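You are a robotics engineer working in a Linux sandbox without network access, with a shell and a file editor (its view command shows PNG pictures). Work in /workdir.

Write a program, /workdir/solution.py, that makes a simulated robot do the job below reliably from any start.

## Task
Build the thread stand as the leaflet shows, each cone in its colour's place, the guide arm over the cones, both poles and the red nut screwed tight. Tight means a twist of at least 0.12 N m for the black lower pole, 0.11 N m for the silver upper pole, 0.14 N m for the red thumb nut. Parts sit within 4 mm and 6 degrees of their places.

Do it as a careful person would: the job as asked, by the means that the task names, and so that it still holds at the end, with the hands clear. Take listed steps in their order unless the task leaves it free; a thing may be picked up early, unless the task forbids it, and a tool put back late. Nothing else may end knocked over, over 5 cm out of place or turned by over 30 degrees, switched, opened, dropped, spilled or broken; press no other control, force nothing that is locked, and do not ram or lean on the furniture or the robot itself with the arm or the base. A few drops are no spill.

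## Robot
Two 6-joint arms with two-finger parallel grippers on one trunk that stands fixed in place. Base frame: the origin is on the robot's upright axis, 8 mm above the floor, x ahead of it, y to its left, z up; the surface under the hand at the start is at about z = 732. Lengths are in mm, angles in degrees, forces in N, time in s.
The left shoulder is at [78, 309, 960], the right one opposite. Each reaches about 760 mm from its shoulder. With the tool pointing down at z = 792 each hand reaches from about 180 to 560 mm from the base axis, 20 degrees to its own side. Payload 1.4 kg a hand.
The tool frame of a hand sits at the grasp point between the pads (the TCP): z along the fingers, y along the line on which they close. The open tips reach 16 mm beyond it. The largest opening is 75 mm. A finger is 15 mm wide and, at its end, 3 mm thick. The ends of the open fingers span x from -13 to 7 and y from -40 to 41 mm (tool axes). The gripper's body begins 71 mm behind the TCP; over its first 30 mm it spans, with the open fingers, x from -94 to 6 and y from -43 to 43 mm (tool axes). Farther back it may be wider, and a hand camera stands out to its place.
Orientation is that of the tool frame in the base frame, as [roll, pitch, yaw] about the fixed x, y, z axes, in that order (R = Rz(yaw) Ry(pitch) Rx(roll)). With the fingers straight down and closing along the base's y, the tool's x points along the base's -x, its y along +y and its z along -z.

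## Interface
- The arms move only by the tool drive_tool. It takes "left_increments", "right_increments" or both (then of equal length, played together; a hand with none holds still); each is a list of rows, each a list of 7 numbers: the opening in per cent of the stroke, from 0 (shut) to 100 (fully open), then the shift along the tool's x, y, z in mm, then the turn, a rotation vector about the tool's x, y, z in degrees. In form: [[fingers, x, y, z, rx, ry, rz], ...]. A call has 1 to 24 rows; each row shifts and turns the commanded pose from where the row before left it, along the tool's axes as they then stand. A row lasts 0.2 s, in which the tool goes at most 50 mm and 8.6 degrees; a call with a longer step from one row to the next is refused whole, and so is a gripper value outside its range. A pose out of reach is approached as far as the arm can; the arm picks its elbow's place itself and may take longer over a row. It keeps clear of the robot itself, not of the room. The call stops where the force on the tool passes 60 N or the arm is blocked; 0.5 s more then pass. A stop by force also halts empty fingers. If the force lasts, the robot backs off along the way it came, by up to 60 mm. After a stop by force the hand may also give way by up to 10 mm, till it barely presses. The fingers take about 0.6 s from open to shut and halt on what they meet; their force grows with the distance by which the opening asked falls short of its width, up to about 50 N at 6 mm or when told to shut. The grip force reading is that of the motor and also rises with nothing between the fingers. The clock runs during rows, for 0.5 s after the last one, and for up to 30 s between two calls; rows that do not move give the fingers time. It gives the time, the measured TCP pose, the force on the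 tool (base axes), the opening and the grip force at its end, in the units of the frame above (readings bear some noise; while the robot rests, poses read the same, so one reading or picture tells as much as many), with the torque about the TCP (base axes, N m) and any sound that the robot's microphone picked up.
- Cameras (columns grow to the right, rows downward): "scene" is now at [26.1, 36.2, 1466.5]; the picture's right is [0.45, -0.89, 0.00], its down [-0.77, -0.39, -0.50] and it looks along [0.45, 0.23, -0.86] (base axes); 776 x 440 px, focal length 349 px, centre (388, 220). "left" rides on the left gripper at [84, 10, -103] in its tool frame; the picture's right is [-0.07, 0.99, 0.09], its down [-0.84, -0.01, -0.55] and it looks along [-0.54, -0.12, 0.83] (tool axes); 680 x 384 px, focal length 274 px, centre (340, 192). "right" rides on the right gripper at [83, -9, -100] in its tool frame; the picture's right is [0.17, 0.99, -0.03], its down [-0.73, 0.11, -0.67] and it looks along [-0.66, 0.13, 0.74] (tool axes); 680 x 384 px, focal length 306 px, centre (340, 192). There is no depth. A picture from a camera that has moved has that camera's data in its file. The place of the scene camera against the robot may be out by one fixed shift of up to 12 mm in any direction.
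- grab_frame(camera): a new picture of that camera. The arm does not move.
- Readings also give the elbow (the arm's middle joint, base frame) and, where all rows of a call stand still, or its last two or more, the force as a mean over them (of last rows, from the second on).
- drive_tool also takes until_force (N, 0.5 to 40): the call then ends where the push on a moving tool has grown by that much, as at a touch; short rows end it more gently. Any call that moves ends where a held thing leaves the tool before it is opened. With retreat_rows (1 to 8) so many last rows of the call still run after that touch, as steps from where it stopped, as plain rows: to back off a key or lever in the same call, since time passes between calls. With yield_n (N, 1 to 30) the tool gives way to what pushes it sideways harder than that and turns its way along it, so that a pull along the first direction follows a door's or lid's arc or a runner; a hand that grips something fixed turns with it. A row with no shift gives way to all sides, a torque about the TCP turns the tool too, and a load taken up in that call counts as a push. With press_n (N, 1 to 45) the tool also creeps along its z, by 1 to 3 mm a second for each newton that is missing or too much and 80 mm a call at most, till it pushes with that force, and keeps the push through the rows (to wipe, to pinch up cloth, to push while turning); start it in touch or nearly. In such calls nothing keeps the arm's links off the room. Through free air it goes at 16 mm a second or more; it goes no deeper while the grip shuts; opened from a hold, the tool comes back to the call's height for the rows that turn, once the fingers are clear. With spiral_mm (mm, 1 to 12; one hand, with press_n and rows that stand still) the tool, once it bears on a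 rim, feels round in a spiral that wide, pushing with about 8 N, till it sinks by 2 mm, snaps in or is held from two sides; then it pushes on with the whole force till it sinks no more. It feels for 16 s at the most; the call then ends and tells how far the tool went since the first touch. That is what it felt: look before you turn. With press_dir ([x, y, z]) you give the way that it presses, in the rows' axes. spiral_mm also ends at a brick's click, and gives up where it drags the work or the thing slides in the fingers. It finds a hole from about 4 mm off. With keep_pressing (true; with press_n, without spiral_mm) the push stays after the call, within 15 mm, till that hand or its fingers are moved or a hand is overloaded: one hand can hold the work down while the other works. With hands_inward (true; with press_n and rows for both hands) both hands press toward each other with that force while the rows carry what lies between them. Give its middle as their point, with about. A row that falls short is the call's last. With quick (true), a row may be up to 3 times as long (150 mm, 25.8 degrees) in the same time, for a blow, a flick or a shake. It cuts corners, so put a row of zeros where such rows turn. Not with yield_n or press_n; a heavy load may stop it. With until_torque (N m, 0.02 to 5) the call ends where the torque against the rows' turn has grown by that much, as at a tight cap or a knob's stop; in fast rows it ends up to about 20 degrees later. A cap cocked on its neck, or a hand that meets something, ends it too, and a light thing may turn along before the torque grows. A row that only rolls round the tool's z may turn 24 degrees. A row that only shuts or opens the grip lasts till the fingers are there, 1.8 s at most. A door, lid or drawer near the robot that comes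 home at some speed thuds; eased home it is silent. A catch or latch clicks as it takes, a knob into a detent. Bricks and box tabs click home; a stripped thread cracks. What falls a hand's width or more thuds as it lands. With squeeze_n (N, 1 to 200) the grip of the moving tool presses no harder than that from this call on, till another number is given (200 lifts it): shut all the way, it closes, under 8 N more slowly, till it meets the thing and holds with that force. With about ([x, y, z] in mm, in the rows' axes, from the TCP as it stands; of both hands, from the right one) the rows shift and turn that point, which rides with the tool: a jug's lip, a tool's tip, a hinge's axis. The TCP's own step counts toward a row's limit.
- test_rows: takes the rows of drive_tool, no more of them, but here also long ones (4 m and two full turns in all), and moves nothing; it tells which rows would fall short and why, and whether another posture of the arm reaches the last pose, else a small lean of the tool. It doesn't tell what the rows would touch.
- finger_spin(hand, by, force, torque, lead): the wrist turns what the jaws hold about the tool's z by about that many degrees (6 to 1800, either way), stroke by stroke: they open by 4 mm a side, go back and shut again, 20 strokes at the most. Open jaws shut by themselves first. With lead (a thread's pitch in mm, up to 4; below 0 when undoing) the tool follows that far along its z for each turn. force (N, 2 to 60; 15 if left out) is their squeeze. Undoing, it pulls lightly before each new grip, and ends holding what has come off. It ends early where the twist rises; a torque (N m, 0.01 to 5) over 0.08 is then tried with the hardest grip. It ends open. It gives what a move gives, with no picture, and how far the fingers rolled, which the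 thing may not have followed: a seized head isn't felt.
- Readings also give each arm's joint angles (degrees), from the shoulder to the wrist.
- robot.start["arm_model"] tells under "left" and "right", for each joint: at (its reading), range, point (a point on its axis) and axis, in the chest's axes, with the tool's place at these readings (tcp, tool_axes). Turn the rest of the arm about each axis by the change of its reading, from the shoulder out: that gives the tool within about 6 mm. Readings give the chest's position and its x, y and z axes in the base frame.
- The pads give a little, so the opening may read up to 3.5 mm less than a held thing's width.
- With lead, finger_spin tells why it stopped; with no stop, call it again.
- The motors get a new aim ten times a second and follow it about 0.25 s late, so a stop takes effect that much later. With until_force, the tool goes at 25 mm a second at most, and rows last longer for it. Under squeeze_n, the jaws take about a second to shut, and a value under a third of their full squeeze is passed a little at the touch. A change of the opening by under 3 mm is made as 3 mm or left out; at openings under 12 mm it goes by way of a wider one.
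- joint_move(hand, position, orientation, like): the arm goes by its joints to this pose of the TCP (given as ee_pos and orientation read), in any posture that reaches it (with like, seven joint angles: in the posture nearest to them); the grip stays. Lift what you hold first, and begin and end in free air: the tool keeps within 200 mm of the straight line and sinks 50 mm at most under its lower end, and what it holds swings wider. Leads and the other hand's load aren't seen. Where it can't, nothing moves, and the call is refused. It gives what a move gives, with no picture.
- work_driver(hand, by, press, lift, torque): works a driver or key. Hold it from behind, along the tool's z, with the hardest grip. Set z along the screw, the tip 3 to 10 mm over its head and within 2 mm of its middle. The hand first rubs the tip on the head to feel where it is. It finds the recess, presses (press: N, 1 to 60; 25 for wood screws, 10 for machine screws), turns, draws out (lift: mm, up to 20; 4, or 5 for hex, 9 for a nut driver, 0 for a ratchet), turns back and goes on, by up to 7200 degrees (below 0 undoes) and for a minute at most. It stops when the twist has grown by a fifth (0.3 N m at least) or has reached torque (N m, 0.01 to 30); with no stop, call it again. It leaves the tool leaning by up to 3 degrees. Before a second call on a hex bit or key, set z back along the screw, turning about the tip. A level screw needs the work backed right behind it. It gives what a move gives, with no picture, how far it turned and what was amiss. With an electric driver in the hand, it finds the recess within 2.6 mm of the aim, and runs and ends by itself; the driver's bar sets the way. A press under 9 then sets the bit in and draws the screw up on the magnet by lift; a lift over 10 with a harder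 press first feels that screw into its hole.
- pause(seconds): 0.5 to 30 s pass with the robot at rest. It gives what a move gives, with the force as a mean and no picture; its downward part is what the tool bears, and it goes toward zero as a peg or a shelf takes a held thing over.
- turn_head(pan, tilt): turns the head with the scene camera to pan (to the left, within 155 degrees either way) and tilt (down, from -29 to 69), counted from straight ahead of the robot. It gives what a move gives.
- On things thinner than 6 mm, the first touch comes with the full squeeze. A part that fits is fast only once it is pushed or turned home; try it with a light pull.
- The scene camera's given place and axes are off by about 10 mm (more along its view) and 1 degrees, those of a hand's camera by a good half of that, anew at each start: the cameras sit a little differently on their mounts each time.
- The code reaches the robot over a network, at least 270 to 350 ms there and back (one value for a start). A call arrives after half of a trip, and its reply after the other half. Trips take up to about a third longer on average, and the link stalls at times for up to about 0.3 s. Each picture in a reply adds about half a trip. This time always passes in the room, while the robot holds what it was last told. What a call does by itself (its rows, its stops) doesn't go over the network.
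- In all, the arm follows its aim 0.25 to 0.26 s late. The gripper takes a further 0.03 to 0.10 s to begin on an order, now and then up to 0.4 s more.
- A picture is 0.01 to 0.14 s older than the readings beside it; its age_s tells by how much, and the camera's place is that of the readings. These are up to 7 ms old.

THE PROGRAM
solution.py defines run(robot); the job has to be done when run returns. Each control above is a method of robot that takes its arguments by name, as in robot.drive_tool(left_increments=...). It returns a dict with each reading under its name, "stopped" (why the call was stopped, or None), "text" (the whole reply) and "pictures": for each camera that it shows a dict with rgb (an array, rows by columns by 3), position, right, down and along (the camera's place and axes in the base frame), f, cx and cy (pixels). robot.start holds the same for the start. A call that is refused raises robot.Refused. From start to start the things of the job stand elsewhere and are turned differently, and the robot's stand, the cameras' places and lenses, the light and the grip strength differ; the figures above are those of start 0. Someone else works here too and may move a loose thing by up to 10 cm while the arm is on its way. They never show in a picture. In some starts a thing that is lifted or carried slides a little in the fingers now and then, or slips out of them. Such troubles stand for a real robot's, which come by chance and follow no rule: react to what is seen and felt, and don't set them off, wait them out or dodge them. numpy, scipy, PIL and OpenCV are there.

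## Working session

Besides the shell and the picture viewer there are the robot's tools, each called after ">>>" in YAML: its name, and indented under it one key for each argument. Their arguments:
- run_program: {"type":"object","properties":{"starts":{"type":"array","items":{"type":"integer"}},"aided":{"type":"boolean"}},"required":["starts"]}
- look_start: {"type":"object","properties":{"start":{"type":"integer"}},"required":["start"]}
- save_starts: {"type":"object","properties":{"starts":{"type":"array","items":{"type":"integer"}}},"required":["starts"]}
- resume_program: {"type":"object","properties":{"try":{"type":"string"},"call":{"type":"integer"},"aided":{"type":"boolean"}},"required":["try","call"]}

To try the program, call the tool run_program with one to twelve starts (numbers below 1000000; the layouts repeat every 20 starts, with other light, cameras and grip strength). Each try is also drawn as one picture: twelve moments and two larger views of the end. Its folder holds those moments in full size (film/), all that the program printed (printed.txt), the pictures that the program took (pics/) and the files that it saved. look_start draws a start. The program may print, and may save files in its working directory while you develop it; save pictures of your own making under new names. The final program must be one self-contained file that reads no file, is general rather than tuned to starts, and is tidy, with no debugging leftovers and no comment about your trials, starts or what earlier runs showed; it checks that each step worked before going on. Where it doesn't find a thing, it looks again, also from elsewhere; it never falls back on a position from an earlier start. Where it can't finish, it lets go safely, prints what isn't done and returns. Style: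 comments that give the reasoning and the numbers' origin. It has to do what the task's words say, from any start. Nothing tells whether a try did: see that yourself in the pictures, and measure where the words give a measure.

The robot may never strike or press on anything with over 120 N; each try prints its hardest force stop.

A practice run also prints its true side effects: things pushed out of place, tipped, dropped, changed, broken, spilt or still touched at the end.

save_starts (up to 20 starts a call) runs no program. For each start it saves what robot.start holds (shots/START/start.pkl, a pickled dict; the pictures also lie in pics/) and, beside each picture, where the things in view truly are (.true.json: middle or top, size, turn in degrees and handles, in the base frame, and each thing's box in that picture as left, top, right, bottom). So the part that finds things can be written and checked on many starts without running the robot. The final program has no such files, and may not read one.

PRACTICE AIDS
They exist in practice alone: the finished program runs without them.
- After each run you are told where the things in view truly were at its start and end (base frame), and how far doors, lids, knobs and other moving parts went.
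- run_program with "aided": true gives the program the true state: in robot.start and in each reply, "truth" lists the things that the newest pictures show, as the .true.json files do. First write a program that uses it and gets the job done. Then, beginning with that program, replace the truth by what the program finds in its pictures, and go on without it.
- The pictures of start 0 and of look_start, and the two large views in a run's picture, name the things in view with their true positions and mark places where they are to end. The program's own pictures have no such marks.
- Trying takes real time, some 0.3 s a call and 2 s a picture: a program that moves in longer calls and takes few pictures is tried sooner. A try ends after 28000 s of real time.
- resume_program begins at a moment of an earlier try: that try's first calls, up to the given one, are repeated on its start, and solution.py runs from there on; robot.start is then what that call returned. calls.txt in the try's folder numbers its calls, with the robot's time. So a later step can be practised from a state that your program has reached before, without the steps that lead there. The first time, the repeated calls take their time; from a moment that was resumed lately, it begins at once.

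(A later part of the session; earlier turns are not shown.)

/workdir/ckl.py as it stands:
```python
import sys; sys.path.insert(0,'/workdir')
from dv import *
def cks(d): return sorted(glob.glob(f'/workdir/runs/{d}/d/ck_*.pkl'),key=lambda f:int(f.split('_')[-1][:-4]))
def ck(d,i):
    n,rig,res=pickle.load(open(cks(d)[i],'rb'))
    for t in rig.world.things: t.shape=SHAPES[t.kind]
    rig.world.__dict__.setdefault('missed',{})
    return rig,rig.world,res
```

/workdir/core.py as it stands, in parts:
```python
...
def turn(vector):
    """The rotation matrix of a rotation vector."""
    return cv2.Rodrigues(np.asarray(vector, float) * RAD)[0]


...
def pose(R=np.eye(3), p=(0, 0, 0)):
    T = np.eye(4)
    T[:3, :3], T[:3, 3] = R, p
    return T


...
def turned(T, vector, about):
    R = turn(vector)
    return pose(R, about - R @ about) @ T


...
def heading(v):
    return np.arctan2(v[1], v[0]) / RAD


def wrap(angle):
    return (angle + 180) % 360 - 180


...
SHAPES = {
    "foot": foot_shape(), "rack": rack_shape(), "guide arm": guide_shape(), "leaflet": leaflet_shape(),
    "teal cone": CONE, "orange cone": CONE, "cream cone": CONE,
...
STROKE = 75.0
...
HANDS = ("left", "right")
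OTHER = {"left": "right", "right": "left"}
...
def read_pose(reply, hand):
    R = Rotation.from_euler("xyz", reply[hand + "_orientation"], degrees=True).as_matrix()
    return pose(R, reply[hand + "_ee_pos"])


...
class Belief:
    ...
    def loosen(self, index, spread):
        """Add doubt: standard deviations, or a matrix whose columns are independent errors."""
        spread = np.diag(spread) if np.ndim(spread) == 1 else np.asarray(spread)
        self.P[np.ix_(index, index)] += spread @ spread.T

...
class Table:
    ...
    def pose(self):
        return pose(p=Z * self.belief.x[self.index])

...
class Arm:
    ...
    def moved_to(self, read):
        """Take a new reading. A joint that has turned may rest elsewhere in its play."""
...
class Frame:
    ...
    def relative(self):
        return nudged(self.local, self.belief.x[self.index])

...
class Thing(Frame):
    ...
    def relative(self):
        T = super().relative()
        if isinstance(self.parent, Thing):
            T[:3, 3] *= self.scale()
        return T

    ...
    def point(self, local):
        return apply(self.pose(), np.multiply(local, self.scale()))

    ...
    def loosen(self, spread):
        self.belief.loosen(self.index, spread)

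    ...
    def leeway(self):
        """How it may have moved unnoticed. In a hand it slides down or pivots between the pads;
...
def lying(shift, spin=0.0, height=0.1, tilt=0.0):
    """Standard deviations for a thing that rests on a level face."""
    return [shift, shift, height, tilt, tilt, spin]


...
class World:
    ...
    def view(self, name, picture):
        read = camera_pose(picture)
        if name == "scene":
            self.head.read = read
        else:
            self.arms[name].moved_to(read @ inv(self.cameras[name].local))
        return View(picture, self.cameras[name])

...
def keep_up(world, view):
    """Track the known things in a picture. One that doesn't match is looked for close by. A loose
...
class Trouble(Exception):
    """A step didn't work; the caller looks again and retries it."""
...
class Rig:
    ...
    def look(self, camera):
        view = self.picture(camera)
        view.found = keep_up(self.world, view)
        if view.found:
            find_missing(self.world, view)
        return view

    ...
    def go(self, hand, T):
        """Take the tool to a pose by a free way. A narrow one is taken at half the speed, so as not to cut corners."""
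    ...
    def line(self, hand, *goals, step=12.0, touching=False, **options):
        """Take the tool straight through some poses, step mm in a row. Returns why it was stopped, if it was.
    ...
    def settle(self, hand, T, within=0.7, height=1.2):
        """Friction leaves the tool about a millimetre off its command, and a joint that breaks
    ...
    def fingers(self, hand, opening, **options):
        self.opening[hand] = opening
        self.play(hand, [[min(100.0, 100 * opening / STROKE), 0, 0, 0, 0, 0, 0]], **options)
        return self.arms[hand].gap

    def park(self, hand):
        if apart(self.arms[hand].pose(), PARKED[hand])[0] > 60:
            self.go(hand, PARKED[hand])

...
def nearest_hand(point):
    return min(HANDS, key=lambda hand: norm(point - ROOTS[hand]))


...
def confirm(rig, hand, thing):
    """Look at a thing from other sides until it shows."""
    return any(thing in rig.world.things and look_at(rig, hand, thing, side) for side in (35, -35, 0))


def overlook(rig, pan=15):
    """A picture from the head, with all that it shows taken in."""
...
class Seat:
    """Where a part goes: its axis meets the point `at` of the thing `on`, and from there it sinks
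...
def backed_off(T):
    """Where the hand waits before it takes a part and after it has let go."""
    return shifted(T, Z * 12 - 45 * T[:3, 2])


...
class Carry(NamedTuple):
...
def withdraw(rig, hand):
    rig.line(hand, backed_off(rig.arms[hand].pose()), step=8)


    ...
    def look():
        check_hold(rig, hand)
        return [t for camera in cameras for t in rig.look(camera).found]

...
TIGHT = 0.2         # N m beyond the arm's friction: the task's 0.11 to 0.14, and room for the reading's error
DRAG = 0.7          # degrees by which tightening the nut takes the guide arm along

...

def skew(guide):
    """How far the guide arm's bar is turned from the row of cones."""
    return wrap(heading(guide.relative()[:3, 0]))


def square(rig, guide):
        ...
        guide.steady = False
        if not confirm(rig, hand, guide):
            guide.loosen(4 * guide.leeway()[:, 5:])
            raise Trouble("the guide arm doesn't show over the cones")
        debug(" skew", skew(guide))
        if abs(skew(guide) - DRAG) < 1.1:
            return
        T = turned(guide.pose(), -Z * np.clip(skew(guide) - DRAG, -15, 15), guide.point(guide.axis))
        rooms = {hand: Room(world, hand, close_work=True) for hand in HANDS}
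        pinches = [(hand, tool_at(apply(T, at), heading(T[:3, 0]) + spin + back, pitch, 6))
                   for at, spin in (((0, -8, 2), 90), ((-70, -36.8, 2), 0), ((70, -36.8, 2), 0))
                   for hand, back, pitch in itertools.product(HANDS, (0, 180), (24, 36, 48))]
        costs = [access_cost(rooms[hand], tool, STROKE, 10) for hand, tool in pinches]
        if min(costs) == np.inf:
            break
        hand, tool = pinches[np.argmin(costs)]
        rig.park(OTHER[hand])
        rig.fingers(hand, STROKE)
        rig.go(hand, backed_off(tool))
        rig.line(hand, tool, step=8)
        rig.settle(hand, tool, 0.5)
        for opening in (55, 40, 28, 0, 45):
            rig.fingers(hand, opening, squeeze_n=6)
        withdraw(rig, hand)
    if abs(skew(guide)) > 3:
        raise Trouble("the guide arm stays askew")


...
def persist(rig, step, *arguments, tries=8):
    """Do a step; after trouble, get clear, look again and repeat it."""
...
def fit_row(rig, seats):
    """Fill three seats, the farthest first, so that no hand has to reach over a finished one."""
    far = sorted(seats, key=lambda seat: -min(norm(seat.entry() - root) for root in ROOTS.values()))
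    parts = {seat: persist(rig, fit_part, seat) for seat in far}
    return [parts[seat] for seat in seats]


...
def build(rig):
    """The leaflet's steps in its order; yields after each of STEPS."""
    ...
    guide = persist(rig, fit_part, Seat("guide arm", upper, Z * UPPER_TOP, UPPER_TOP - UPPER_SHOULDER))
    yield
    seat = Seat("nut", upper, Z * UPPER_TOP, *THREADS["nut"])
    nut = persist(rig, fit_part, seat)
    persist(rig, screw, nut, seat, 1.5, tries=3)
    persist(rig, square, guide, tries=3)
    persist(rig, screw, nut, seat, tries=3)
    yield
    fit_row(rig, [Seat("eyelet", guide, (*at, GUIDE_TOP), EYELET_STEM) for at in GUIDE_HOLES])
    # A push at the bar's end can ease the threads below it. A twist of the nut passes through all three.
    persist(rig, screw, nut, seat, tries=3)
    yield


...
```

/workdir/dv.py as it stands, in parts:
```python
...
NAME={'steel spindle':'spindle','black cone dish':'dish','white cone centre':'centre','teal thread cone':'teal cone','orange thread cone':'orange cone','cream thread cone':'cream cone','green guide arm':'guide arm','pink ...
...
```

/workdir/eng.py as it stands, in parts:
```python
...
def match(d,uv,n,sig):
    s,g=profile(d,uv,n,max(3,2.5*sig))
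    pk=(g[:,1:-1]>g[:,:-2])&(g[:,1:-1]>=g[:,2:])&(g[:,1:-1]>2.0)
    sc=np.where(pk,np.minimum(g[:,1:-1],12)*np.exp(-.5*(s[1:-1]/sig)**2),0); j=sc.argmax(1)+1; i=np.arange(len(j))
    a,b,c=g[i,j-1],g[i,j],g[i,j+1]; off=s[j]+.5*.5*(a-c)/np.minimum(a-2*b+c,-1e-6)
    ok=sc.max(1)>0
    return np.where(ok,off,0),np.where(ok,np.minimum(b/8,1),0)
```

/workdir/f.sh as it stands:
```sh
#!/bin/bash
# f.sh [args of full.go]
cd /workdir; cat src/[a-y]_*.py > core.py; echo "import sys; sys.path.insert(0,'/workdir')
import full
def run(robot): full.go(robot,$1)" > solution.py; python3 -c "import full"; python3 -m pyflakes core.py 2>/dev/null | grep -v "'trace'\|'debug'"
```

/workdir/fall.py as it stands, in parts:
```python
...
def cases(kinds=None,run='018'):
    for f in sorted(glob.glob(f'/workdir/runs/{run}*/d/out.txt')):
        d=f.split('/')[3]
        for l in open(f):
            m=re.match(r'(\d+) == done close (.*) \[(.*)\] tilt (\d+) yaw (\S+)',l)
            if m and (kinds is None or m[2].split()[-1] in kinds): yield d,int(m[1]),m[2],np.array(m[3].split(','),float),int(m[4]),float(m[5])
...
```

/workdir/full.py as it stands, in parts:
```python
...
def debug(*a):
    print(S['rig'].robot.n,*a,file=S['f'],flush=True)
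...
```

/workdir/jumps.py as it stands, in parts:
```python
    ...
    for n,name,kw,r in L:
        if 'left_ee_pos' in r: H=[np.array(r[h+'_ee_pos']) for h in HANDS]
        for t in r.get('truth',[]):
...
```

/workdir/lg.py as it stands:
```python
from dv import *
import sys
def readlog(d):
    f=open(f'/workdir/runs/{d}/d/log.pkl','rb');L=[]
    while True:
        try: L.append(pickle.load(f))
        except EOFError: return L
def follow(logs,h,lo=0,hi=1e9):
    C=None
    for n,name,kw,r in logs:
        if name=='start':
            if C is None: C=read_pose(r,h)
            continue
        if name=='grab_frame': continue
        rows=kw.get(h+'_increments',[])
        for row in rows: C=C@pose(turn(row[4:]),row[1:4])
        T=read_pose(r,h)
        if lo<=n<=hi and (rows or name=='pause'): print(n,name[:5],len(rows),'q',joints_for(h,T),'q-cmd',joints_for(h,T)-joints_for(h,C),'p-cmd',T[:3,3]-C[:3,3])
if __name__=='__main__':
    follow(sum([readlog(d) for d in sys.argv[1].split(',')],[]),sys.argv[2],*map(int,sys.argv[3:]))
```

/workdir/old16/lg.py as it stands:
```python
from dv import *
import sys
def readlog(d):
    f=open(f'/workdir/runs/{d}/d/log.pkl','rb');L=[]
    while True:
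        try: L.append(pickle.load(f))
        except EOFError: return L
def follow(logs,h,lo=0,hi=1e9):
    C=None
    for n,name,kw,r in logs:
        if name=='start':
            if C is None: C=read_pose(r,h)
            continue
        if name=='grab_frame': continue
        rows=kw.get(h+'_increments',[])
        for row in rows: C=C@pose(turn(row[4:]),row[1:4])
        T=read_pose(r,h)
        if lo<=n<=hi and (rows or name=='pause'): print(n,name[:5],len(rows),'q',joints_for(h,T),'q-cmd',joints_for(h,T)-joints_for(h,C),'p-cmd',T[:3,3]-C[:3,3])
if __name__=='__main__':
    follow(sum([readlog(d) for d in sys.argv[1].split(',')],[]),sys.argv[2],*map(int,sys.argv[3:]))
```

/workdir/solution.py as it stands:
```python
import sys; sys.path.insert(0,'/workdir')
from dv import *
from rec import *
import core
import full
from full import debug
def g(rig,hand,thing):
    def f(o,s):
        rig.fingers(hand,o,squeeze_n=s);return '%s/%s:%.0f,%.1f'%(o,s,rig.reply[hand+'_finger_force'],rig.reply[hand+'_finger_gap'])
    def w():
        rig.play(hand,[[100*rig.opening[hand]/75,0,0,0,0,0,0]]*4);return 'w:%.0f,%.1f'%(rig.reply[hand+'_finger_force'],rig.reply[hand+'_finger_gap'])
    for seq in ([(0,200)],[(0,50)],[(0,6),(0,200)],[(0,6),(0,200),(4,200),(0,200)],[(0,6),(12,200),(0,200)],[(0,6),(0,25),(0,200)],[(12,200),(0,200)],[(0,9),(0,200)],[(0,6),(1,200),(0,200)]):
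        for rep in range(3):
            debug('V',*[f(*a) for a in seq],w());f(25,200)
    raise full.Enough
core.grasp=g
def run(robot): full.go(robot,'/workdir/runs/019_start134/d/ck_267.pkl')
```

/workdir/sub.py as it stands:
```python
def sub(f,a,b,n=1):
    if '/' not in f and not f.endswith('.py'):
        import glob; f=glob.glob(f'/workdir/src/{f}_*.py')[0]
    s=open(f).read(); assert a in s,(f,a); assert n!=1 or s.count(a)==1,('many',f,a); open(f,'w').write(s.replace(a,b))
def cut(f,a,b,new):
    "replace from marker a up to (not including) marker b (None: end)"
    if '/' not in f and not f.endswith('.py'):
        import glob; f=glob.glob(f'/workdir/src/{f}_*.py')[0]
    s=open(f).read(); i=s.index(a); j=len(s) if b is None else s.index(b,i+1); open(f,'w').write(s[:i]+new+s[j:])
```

```bash
cd /workdir; cat > gy.py <<'E'
"""true skew of the guide at each step, and final offsets in the foot's frame (aided runs)"""
import sys,re;sys.path[:0]=['/workdir']
from lg import *
for d in sorted(glob.glob(f'runs/{sys.argv[1]}*')):
    L=readlog(d[5:]);marks={int(m[1]):m[2] for l in open(d+'/d/out.txt') for m in [re.match(r'(\d+) == done (\w+)',l)] if m}
    K={};out=[];ey=[]
    for n,name,kw,r in L:
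        for t in r.get('truth',[]):
            k=NAME.get(t['name']);K[k]=t
            if k=='eyelet' and t['centre'][2]>960: ey=[e for e in ey if norm(np.subtract(e,t['centre']))>30]+[t['centre']]
        if n in marks and (marks[n]=='end' or int(marks[n])>=19) and K.get('guide arm',{'centre':[0,0,0]})['centre'][2]>950: out.append('%s:%.1f'%(marks[n],wrap(K['guide arm']['yaw']-K['foot']['yaw'])))
    if not out: continue
    f=K['foot'];loc=lambda c:(turn(-Z*f['yaw'])@np.subtract(c,f['centre']))[:2].round(1).tolist()
    print(d[5:],*out,'eyelets',sorted(loc(t['centre']) for t in r['truth'] if NAME.get(t['name'])=='eyelet'),'nut',loc(K['nut']['centre']))
E
python3 gy.py 019; python3 -c "
from lg import *
L=readlog('019_start135');print([t for t in L[-1][3]['truth'] if 'guide' in t['name'] or 'foot' in t['name']])"
```

```text
019_start119 19:1.0 20:0.0 21:1.0 22:1.0 23:-1.0 24:1.0 25:1.0 26:1.0 27:-1.0 end:-1.0 eyelets [[-86.1, -26.4], [-0.5, -26.9], [84.5, -28.2]] nut [0.5, 47.4]
019_start120 19:1.0 20:1.0 21:0.0 22:1.0 23:0.0 24:0.0 25:0.0 26:0.0 27:0.0 end:0.0 eyelets [[-83.0, -26.0], [-0.3, -27.3], [84.3, -27.3]] nut [0.2, 45.7]
019_start129 19:0.0 20:2.0 21:3.0 22:0.0 23:0.0 24:0.0 25:0.0 26:0.0 27:0.0 end:0.0 eyelets [[-83.9, -25.8], [0.2, -25.7], [82.2, -26.2]] nut [0.4, 46.1]
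019_start133 19:0.0 20:3.0 21:2.0 22:0.0 23:-2.0 24:-1.0 25:-1.0 26:-1.0 27:-2.0 end:-2.0 eyelets [[-88.9, -24.6], [-3.3, -27.8], [83.1, -30.6]] nut [-0.3, 47.4]
019_start135 19:1.0 20:1.0 21:3.0 22:2.0 23:2.0 24:2.0 25:2.0 26:2.0 27:2.0 end:2.0 eyelets [[-83.9, -30.2], [2.3, -28.4], [87.6, -24.7]] nut [-0.2, 46.6]
019_start137 19:0.0 20:1.0 21:0.0 22:1.0 end:1.0 eyelets [[118.0, -204.0], [168.0, -119.0], [493.0, -86.0]] nut [0.0, 46.0]
019_start167 19:1.0 20:2.0 21:3.0 22:1.0 23:0.0 24:2.0 25:2.0 26:2.0 27:0.0 end:0.0 eyelets [[-86.1, -26.8], [-0.0, -27.0], [86.0, -27.2]] nut [-0.0, 47.6]
019_start7 19:1.0 20:2.0 21:3.0 22:1.0 23:1.0 24:3.0 25:3.0 end:3.0 eyelets [[4.4, -28.0], [91.2, -22.4]] nut [-0.0, 47.6]
[{'name': 'green guide arm', 'centre': [594.0, 104.0, 1013.0], 'size': [199.0, 97.0, 20.0], 'yaw': -111.0, 'tilt': 0, 'foot_top_z': [1003.0, 1022.0]}]
```

```bash
cd /workdir; cat > p2.py <<'E'
from ckl import *
from lg import readlog
for s in (119,120,129,133,135,137,167,7):
    d=f'019_start{s}';L=readlog(d);out=[]
    for i in (4,18,22,23,-1):
        try: rig,w,res=ck(d,i)
        except IndexError: continue
        N=int(cks(d)[i].split('_')[-1][:-4]);K={}
        for n,name,kw,r in L:
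            if n<=N:
                for t in r.get('truth',[]): K[NAME.get(t['name'])]=t
        f,g=w.one('foot'),w.one('guide arm')
        out.append('%d: f %.1f/%.0f'%(i,heading(f.pose()[:3,0]),K['foot']['yaw'])+(' g %.1f/%.0f'%(heading(g.pose()[:3,0]),K['guide arm']['yaw']) if g.built else ''))
    print(s,*out,sep=' | ')
E
python3 p2.py; sed -n '/^def refit/,/^def find_missing/p' src/e_find.py
```

```text
def refit(world, view, thing):
    """Try whether the picture agrees clearly better if the thing has moved a little.
    In a hand it may have slid farther; to believe that takes a still better fit."""
    before, match, support = world.belief.P, thing.match, thing.support
    held = isinstance(thing.parent, Arm)

    def better(t):
        # Between the fingers it is too dark to go by colour.
        likely = plausible if t.parent is world.table else has_colour
        return t.support > support + gain and (held or t.match > 0.7 and likely(world, view, t))

    for width, gain in ((1, 0.15), (2.7, 0.3))[:1 + (held and support < 0.65)]:
        world.belief.P = before.copy()
        thing.loosen(width * thing.leeway())
        if world.fit(view, [thing], world.blockers(), better):
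            return True
    world.belief.P, thing.match, thing.support = before, match, support
    return False


def relocate(world, view, carrier):
    """Look all over a picture for the foot or the rack; what stands on it goes along."""
    family = [t for t in world.things if t.root() is carrier]
    world.things = [t for t in world.things if t not in family]
    twin = find_one(world, view, carrier.kind)
    if twin:
        carrier.put(world.table, twin.relative(), lying(2, 1))
        world.forget(twin)
    world.things = family + world.things


def in_plain_view(view, thing):
    """Whether most of a thing shows, and from above. At a grazing angle, things merge with those behind."""
    return thing.shown > 0.5 and unit(view.camera.pose()[:3, 3] - thing.point(thing.shape.middle))[2] > 0.33


def keep_up(world, view):
    """Track the known things in a picture. One that doesn't match is looked for close by. A loose
    one is forgotten if its colour has gone too: someone has moved it, or it never was there."""
    found = world.track(view)
    for thing in list(world.things):
        if thing.match is None or thing.shown < 0.3:
            continue
        if isinstance(thing.parent, Arm):
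            if (found or thing.parent is view.camera.parent) and thing.support < 0.85 and refit(world, view, thing):
                found.append(thing)
        elif found and thing not in found and (thing.parent is not world.table or in_plain_view(view, thing)):
            if refit(world, view, thing):
                found.append(thing)
            elif thing.kind in ("foot", "rack"):
                relocate(world, view, thing)
            elif thing.parent is world.table and not has_colour(world, view, thing):
                world.miss(thing)
    return foundTraceback (most recent call last):
  File "/workdir/p2.py", line 13, in <module>
    out.append('%d: f %.1f/%.0f'%(i,heading(f.pose()[:3,0]),K['foot']['yaw'])+(' g %.1f/%.0f'%(heading(g.pose()[:3,0]),K['guide arm']['yaw']) if g.built else ''))
                                                            ~^^^^^^^^
KeyError: 'foot'
```

```bash
cd /workdir; sed -i "s/K={}$/K={'foot':{'yaw':999}}/" p2.py; python3 p2.py; sed -n '/^class World/,$p' src/d_world.py
```

```text
119 | 4: f -46.9/999 | 18: f -47.0/-47 g -46.1/-47 | 22: f -47.1/-47 g -46.2/-46 | 23: f -47.1/-47 g -46.3/-46 | -1: f -47.1/-47 g -46.5/-48
120 | 4: f -60.1/999 | 18: f -60.8/-61 g -60.2/-60 | 22: f -60.9/-61 g -60.9/-61 | 23: f -61.0/-61 g -60.9/-61 | -1: f -61.0/-61 g -60.9/-61
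129 | 4: f -77.8/-78 | 18: f -77.6/-77 g -76.9/-77 | 22: f -77.6/-77 g -75.6/-77 | 23: f -77.6/-77 g -75.7/-77 | -1: f -77.6/-77 g -77.2/-77
133 | 4: f -119.3/-118 | 18: f -119.4/-118 g -119.3/-118 | 22: f -119.2/-118 g -119.2/-120 | 23: f -119.3/-118 g -119.2/-119 | -1: f -119.3/-118 g -119.5/-120
135 | 4: f -112.7/999 | 18: f -112.7/-113 g -111.8/-112 | 22: f -112.7/-113 g -111.0/-111 | 23: f -112.7/-113 g -110.7/-111 | -1: f -112.7/-113 g -110.9/-111
137 | 4: f -90.8/-90 | 18: f -90.7/-90 g -90.3/-90 | 22: f -90.7/-90 g -89.1/-89 | -1: f -90.7/-90 g -89.1/-89
167 | 4: f -50.2/999 | 18: f -50.3/-51 g -49.4/-49 | 22: f -50.2/-51 g -49.1/-49 | 23: f -50.3/-51 g -48.9/-49 | -1: f -50.3/-51 g -48.8/-51
7 | 4: f -51.4/999 | 18: f -51.4/-51 g -50.8/-49 | 22: f -51.5/-51 g -48.0/-48 | 23: f -51.5/-51 g -48.7/-48 | -1: f -51.5/-51 g -48.8/-48
class World:
    """The belief, the bodies that it is about, and the fitting of pictures to them."""
    FOUND = 0.55        # a fit in the right place finds 0.7 to 1 of its edges, one in clutter about 0.3

    def __init__(self, start):
        self.belief = belief = Belief()
        self.table, self.head = Table(belief), Head(belief)
        self.size = belief.add([1.0], [0.025])
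        self.leaflet_size = belief.add([1.0], [0.0])
        self.arms = {hand: Arm(belief, hand, start) for hand in HANDS}
        # The spreads of the cameras' places are the task's figures.
        self.cameras = {"scene": Frame(self.head, np.eye(4), [7, 7, 11, 0.8, 0.8, 0.8])}
        for hand, arm in self.arms.items():
            mount = inv(read_pose(start, hand)) @ camera_pose(start["pictures"][hand])
            self.cameras[hand] = Frame(arm, mount, [4, 4, 4, 0.4, 0.4, 0.4])
        self.things = []
        self.missed = {}            # for a kind, the body of the one that was last missed
        self.phantoms = []          # (kind, place) of dismissed finds
        self.unseen_height = 120.0  # hands stay this far over the table until the survey is done
        self.backdrop = None        # the head's pictures without the arms
        self.table_top = None       # the table's outline, once the scene camera has seen it

    def table_z(self):
        return self.table.pose()[2, 3]

    def add(self, kind, parent, local, spread):
        self.things.append(Thing(kind, self.leaflet_size if kind == "leaflet" else self.size, parent, local, spread))
        return self.things[-1]

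    def forget(self, thing):
        for rider in [t for t in self.things if t.parent is thing]:
            self.forget(rider)
        self.things.remove(thing)
        self.belief.reset(thing.index, 0, np.zeros(6))
        self.belief.free += list(thing.index)

    def miss(self, thing):
        """Forget a thing that has left its place."""
        self.missed[thing.kind] = thing.shape, thing.pose(), thing.scale()
        self.forget(thing)

    def dismiss(self, thing):
        """Forget a find that a closer look didn't bear out, and don't be fooled by it again."""
        self.phantoms.append((thing.kind, thing.point(thing.shape.middle)))
        if thing in self.things:
            self.forget(thing)

    def all(self, kind):
        return [t for t in self.things if t.kind == kind]

    def one(self, kind):
        return next(iter(self.all(kind)), None)

    def held(self, hand):
        return next((t for t in self.things if t.parent is self.arms[hand]), None)

    def arm_bodies(self, hand, q=None, gap=None):
        arm = self.arms[hand]
        frames = arm.frames(q)
        return (hand_bodies(frames[6], arm.gap if gap is None else gap)
                + [(WRIST, frames[3], 1.0), (FOREARM, frames[2], 1.0), (UPPER_ARM, frames[1], 1.0)])

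    def robot_bodies(self, hands=HANDS):
        return [body for hand in hands for body in self.arm_bodies(hand)] + [(TRUNK, np.eye(4), 1.0)]

    def view(self, name, picture):
        read = camera_pose(picture)
        if name == "scene":
            self.head.read = read
        else:
            self.arms[name].moved_to(read @ inv(self.cameras[name].local))
        return View(picture, self.cameras[name])

    def blockers(self, hands=HANDS):
        """All that can hide an edge: (shape, inverse pose, scale, thing or None)."""
        return ([(t.shape, inv(t.pose()), t.scale(), t) for t in self.things]
                + [(shape, inv(T), 1.0, None) for shape, T, _ in self.robot_bodies(hands)])

    def visible(self, P, eye, blockers, owner=None):
        """Which points the eye sees. Other bodies are grown, since their edges confuse too."""
        seen = np.ones(len(P), bool)
        middle = P.mean(0)
        width, way = norm(P - middle, axis=1).max(), unit(middle - eye)
        for shape, into, scale, thing in blockers:
            local_eye = apply(into, eye) / scale
            to_middle = shape.middle - local_eye
            if shape is HOUSING and norm(to_middle) < 75:
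                continue        # the eye's own
            if norm(to_middle) ** 2 - (to_middle @ into[:3, :3] @ way) ** 2 < (shape.radius + 2 * width + 5) ** 2:
                grow = -0.15 if thing is not None and (thing is owner or thing.kind in CARRIERS) else 1.0
                seen &= ~shape.hides(apply(into, P) / scale, local_eye, grow)
        return seen

    def outline(self, view, body, blockers):
        """The body's visible edges, or None if too little of it shows."""
        C, T, scale = view.camera.pose(), body.pose(), body.scale()
        eye = apply(inv(T), C[:3, 3]) / scale
        points, tangents, sure = body.shape.edges(eye, norm(eye - body.shape.middle) / view.f)
        P = apply(T, points * scale)
        # Closer than 65 mm, the model's own errors would be more than a pixel.
        seen = view.inside(view.project(P, C)) & ((P - C[:3, 3]) @ C[:3, 2] > 65)
        if seen.any():
            seen[seen] = self.visible(P[seen], C[:3, 3], blockers, body)
            body.shown = seen.sum() / max(1, (~body.shape.hides(points, eye, -0.15)).sum())
        return Outline(body, view, points[seen], tangents[seen], sure[seen]) if (seen & sure).sum() >= 8 else None

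    def predict(self, view, outlines):
        C, V = view.camera.pose(), view.camera.twists()
        return [outline.predict(C, V) for outline in outlines]

    def search(self, view, outlines, ignore=None):
        """Move the state to where the outlines lie best on edges, within its doubt."""
        belief = self.belief
        uv, normals, J = (np.concatenate(column) for column in zip(*self.predict(view, outlines)))
        some = np.linspace(0, len(uv) - 1, min(len(uv), 160)).astype(int)
        uv, normals, J = uv[some], normals[some], J[some].reshape(2 * len(some), -1)
        # The few ways in which the doubt can shift the picture, and by how many pixels each.
        JP = J @ belief.P
        power, modes = np.linalg.eigh(JP @ J.T)
        keep = np.flatnonzero(power > 0.6 ** 2 * len(uv))[::-1][:6]
        if not len(keep):
            return
        power, modes = power[keep], modes[:, keep]
        pixels = np.sqrt(power / len(uv))
        maps = view.edge_maps() if ignore is None else view.edge_maps() * ~ignore
        way = np.round(np.arctan2(normals[:, 1], normals[:, 0]) / np.pi * 8).astype(int) % 8

        def merit(tries):
            at = np.clip(np.round(uv + ((tries * np.sqrt(power)) @ modes.T).reshape(len(tries), -1, 2)),
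                         0, view.size - 1).astype(int)
            return maps[way, at[..., 1], at[..., 0]].mean(1) - 0.004 * (tries ** 2).sum(1)

        step = 1.5
        while np.prod(2 * np.floor(3.2 * pixels / step) + 1) > 12000:
            step *= 1.1
        tries = np.array(list(itertools.product(*[np.arange(-n, n + 1) * step / p
                                                  for p, n in zip(pixels, np.floor(3.2 * pixels / step))])))
        best = tries[np.argsort(-merit(tries))[:12]]
        random = np.random.default_rng(0)
        for width in step * 0.6 ** np.arange(1, 6):
            near = best[:, None] + random.normal(size=(len(best), 50, len(keep))) * np.minimum(width / pixels, 1)
            near[:, 0] = best
            merits = merit(near.reshape(-1, len(keep))).reshape(len(best), -1)
            best = near[np.arange(len(best)), merits.argmax(1)]
        belief.x += JP.T @ modes @ (best[merits.max(1).argmax()] / np.sqrt(power))

    def refine(self, view, outlines, prior):
        """Iterated Kalman update from the state prior. Returns the covariance that goes with
        the new state, and which points of each outline lie on edges."""
        belief = self.belief
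        for reach in (2.5, 1.8, 1.3, 1.0, 0.8):
            rows, misfits, hits = [], [], []
            for outline, (uv, normals, J) in zip(outlines, self.predict(view, outlines)):
                offset, weight = view.nearest_edges(uv, normals, reach)
                hits.append((np.abs(offset) < 1.1) & (weight > 0))
                weight = np.sqrt(weight * min(1, 80 / len(uv))) / (1 + (1.5 * offset / reach) ** 2) / (0.5 * reach)
                # Edge errors aren't independent: the model is good to 0.2 mm, and steel mirrors what is
                # behind it, so a whole outline may be shifted, swollen or tapered. Take that part out.
                distance = norm(apply(outline.body.pose(), outline.points.mean(0)) - view.camera.pose()[:3, 3])
                outward = (uv - uv.mean(0)) / (norm(uv.std(0)) + 1e-6)
                swell = np.sign((outward * normals).sum(1, keepdims=True)) * (2.5 if outline.body.kind in STEEL else 1)
                common = np.c_[normals, swell, swell * outward]
                u, s, _ = np.linalg.svd(common * weight[:, None] * np.hypot(0.15, 0.15 * view.f / distance), False)
                block = np.c_[np.einsum("ni,nij->nj", normals, J), offset] * weight[:, None]
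                block -= u @ ((1 - 1 / np.sqrt(1 + s * s))[:, None] * (u.T @ block))
                rows.append(block[:, :-1])
                misfits.append(block[:, -1])
            H, misfit = np.vstack(rows), np.concatenate(misfits)
            used = np.flatnonzero(H.any(0) & (belief.P.diagonal() > 0))
            H, P = H[:, used], belief.P[used]
            information = H.T @ H
            gain = np.linalg.solve(np.eye(len(used)) + P[:, used] @ information, P).T
            belief.x = prior + gain @ H.T @ (misfit + H @ (belief.x - prior)[used])
        P = belief.P - gain @ information @ P
        return (P + P.T) / 2, hits

    def fit(self, view, bodies, blockers, accept=None, ignore=None):
        """Fit bodies to a picture together, and keep what is learnt from those that match."""
        belief, prior = self.belief, self.belief.x.copy()
        outlines = [o for o in (self.outline(view, body, blockers) for body in bodies) if o]
        if not outlines:
            return []
        self.search(view, outlines, ignore)
        while outlines:
            P, hits = self.refine(view, outlines, prior)
            for outline, hit in zip(outlines, hits):
                outline.body.match, outline.body.support = hit[outline.sure].mean(), hit.mean()
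            good = [o for o in outlines if o.body.match >= self.FOUND and (accept is None or accept(o.body))]
            if len(good) == len(outlines):
                belief.P = P
                return [o.body for o in good]
            if sum(min(len(o.points), 60) for o in good) < 0.35 * sum(min(len(o.points), 60) for o in outlines):
                break
            outlines = good
        belief.x = prior
        return []

    def fit_fingers(self, view, hand):
        return len(self.fit(view, [Finger(self.arms[hand], side) for side in FINGERS], [])) == 2

    def fit_camera(self, view, things):
        """Fit well known things together. If most of them don't match, try again with more play in the arm."""
        belief, arm, fits = self.belief, view.camera.parent, []
        prior = belief.x, belief.P
        for play in (0, 5):
            belief.x, belief.P = prior[0].copy(), prior[1].copy()
            if play:
                arm.strain(play)
            found = self.fit(view, things, self.blockers())
            shown = [t for t in things if t.match is not None and t.parent is not arm]
            share = np.average([t in found for t in shown], weights=[t.shown for t in shown]) if shown else 1
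            fits.append((share - 0.04 * play, found, belief.x, belief.P, [(t.match, t.support) for t in things]))
            if share > 0.65 or arm is self.head:
                break
        _, found, belief.x, belief.P, matches = max(fits, key=lambda fit: fit[0])
        for thing, match in zip(things, matches):
            thing.match, thing.support = match
        return found

    def track(self, view):
        """Fit a picture to the known things: the well known ones together, which fixes the
        camera, then each doubtful one by itself. Returns those that were found."""
        belief = self.belief
        for thing in self.things:
            thing.shown, thing.match = 0.0, None
            if thing.parent is self.table:
                thing.loosen(lying(0.04, 0.01 * (thing.kind in CARRIERS), 0))
        steady = [t for t in self.things if t.steady or t.root() is not t and not t.built
                  or t.parent is self.table and self.unseen_height and t.kind != "leaflet"]
        found = self.fit_camera(view, steady)
        for thing in sorted(self.things, key=lambda t: -t.shape.radius):
            if thing not in steady and thing.kind != "leaflet":
                found += self.fit(view, [thing], self.blockers(), lambda t: has_colour(self, view, t))
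        for thing in self.things:
            thing.local = nudged(thing.local, belief.x[thing.index])
            belief.x[thing.index] = 0
            thing.steady |= thing in found and view.camera.parent is not self.head
        return found
```

```bash
cd /workdir; cat > p2.py <<'E'
from ckl import *
from lg import readlog
for s in (119,120,129,133,135,167,7):
    d=f'019_start{s}';L=readlog(d);out=[]
    for i in range(19,len(cks(d))-1):
        rig,w,res=ck(d,i);f,g=w.one('foot'),w.one('guide arm')
        N=int(cks(d)[i].split('_')[-1][:-4])
        n,r=next(((n,r) for n,name,kw,r in L if N<n<N+8 and kw.get('camera')=='scene'),(0,0))
        if not n or not g.built: continue
        for m,name,kw,x in L:
            if N<m<n and 'left_ee_pos' in x:
                for h in HANDS: w.arms[h].moved_to(read_pose(x,h))
        K={NAME.get(t['name']):t for t in r['truth']};p=dict(r['pictures']['scene']);p['rgb']=cv2.imread(f'runs/{d}/'+p['rgb'])[...,::-1]
        a=skew(g);v=w.view('scene',p);g.loosen(g.leeway()[:,5:]);g.steady=False;fo=keep_up(w,v)
        out.append('%.1f>%.1f/%s(%.1f %.1f)'%(a,skew(g),'%.0f'%(K['guide arm']['yaw']-K['foot']['yaw']) if 'guide arm' in K and 'foot' in K else '?',g.shown,g.match or 0))
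    E=sorted([(turn(-Z*K['foot']['yaw'])@t['centre'])[:2].tolist() for t in r['truth'] if NAME.get(t['name'])=='eyelet']);D=sorted([(turn(-Z*K['foot']['yaw'])@t['centre'])[:2].tolist() for t in r['truth'] if NAME.get(t['name'])=='dish'])
    print(s,*out,'fine %.1f'%(heading(np.subtract(E[-1],E[0]))-heading(np.subtract(D[-1],D[0]))),sep=' | ')
E
python3 p2.py
```

```text
Traceback (most recent call last):
  File "/workdir/p2.py", line 16, in <module>
    E=sorted([(turn(-Z*K['foot']['yaw'])@t['centre'])[:2].tolist() for t in r['truth'] if NAME.get(t['name'])=='eyelet']);D=sorted([(turn(-Z*K['foot']['yaw'])@t['centre'])[:2].tolist() for t in r['truth'] if NAME.get(t['name'])=='dish'])
                       ~^^^^^^^^
KeyError: 'foot'
```

```bash
cd /workdir; python3 - <<'E'
s=open('p2.py').read()
s=s.replace("L=readlog(d);out=[]","L=readlog(d);out=[];F=[t for x in L for t in x[3].get('truth',[]) if 'foot' in t['name']][-1]")
s=s.replace("for t in r['truth']};p=","for t in r['truth']};K['foot']=F;R=r;p=").replace("    E=sorted","    r=R;E=sorted").replace("-heading(np.subtract(D[-1],D[0]))","")
open('p2.py','w').write(s)
E
python3 p2.py
```

```text
119 | 3.4>-0.7/-1(0.3 0.8) | 0.9>0.2/1(0.8 0.9) | 0.8>0.5/1(0.7 0.8) | 0.6>-0.6/-1(0.7 0.9) | fine -0.6
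120 | 4.7>-0.4/0(0.4 0.9) | -0.0>0.0/0(0.8 0.9) | 0.1>0.1/0(0.6 0.9) | 0.2>-0.1/0(0.7 1.0) | fine -0.4
129 | 2.0>2.0/0(0.1 0.0) | 1.8>0.9/0(0.8 0.9) | 0.4>1.0/0(0.6 0.9) | 0.4>0.5/0(0.8 0.8) | fine -0.1
133 | 0.1>-0.8/-2(0.2 0.8) | 0.1>-0.3/-1(0.8 0.9) | -0.4>-0.5/-1(0.7 0.8) | -0.1>-0.7/-2(0.7 0.9) | fine -2.0
135 | 1.7>1.7/2(0.1 0.0) | 2.0>2.5/2(0.6 0.9) | 1.7>2.3/2(0.5 0.9) | 1.8>2.1/2(0.8 0.9) | fine 1.8
167 | 0.7>-0.6/0(0.2 1.0) | 1.2>1.6/2(0.5 0.9) | 1.4>1.6/2(0.2 0.9) | 1.6>0.0/0(0.7 0.8) | fine -0.1
7 | 0.9>1.4/1(0.4 0.9) | 3.4>2.7/3(0.6 0.9) | 2.8>2.7/3(0.7 0.8) | fine 3.7
```

```bash
cd /workdir; python3 - <<'E'
from sub import *
cut('i','def skew(guide)','        rooms = {hand','''def skew(rig, guide):
    """How far the guide arm's bar is turned from the row of cones. That shows best from above, to the head."""
    for hand in HANDS:
        rig.park(hand)
    guide.parent.loosen(lying(0, 0.3, 0))
    for swing_by in (1, 4):
        guide.loosen(swing_by * guide.leeway()[:, 5:])
        guide.steady = False
        if guide in overlook(rig).found or confirm(rig, nearest_hand(guide.pose()[:3, 3]), guide):
            return wrap(heading(guide.relative()[:3, 0]))
    raise Trouble("the guide arm doesn't show over the cones")


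def square(rig, guide):
    """The guide arm swings freely until the nut is tight. If it stands askew, shut the fingers
    lightly where its bar or its spoke should be. At its ends, a degree makes 2 mm."""
    world = rig.world
    for allowed in (0.7, 0.9, 1.1, 1.3, 1.5, 3):
        off = skew(rig, guide) - DRAG
        debug(" skew", off + DRAG)
        if abs(off) < allowed:
            return
        confirm(rig, nearest_hand(guide.pose()[:3, 3]), guide)
        T = turned(guide.pose(), -Z * np.clip(off, -15, 15), guide.point(guide.axis))
''')
cut('i','        if min(costs) == np.inf:\n            break\n        hand, tool = pinches',None,'''        if min(costs) == np.inf:
            continue
        hand, tool = pinches[np.argmin(costs)]
        rig.park(OTHER[hand])
        rig.fingers(hand, STROKE)
        rig.go(hand, backed_off(tool))
        rig.line(hand, tool, step=8)
        rig.look(hand)
        rig.settle(hand, tool, 0.5)
        for opening in (55, 40, 28, 0, 45):
            rig.fingers(hand, opening, squeeze_n=6)
        withdraw(rig, hand)
    raise Trouble("the guide arm stays askew")
''')
sub('i','DRAG = 0.7 ','DRAG = 0.8 ')
sub('j','''    fit_row(rig, [Seat("eyelet"''','''    persist(rig, skew, guide, tries=2)
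    fit_row(rig, [Seat("eyelet"''')
E
cat > build.sh <<'E'
#!/bin/bash
# build.sh: the self-contained solution, without the practice log lines
cd /workdir; cat src/[a-y]_*.py > core.py; grep -vE '^\s*(debug|trace)\(' core.py > solution.py; python3 -c "import solution"; python3 -m pyflakes solution.py 2>/dev/null; awk 'length>120' solution.py; wc -l solution.py
E
./build.sh; grep -n "debug\|trace" solution.py; ./f.sh; cat sm.py
```

```text
            turns += [turn(Z * yaw) @ turn(X * tilt) for tilt in FALLEN_TILTS.get(kind, ()) for yaw in range(0, 360, 15)]
        thing = world.add(kind, world.table, inv(world.table.pose()) @ T, freedom(kind, T, 1 + shape.radius / 8, leaning))
                thing.put(thing.parent, inv(thing.parent.pose()) @ seat.pose(thing, seat.depth), lying(0.2, 0, 0.3, 0.2))
2626 solution.py
"""one line per step: attempts, troubles"""
import sys,re,glob
for d in sys.argv[1:]:
  for f in sorted(glob.glob(f'/workdir/runs/{d}*/d/out.txt')):
    out=[];h=s=p=k=0;ex=[]
    for l in open(f):
        h+=' hover' in l;s+=' stir' in l;p+=' pulled' in l;k+=' stroke ' in l
        if '!!' in l: ex.append('!'+l.split()[0]+l.split(':')[-1].rstrip())
        if ' final' in l: ex.append('F'+re.sub(r'\s+',' ',l[l.index('['):l.index(']')+1]).replace('0.','.'))
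        if ' skew' in l: ex.append('sk%.1f'%float(l.split()[-1]))
        if 'Error' in l or 'Trouble:' in l or 'NoWay:' in l: ex.append(l.strip()[:80])
        if '== done' in l:
            w=l.split();name=w[3]+(w[5][:3] if len(w)>5 and w[4][:2]!='t=' and w[5][:2]!='t=' else '')
            if h>1 or p or ex: out.append(f"{name}@{w[0]}:"+(f'h{h}' if h>1 else '')+(f'p{p}' if p else '')+(f'k{k}' if k else '')+' '.join(ex))
            h=s=p=k=0;ex=[]
    print(f.split('/')[3],' | '.join(out))
```

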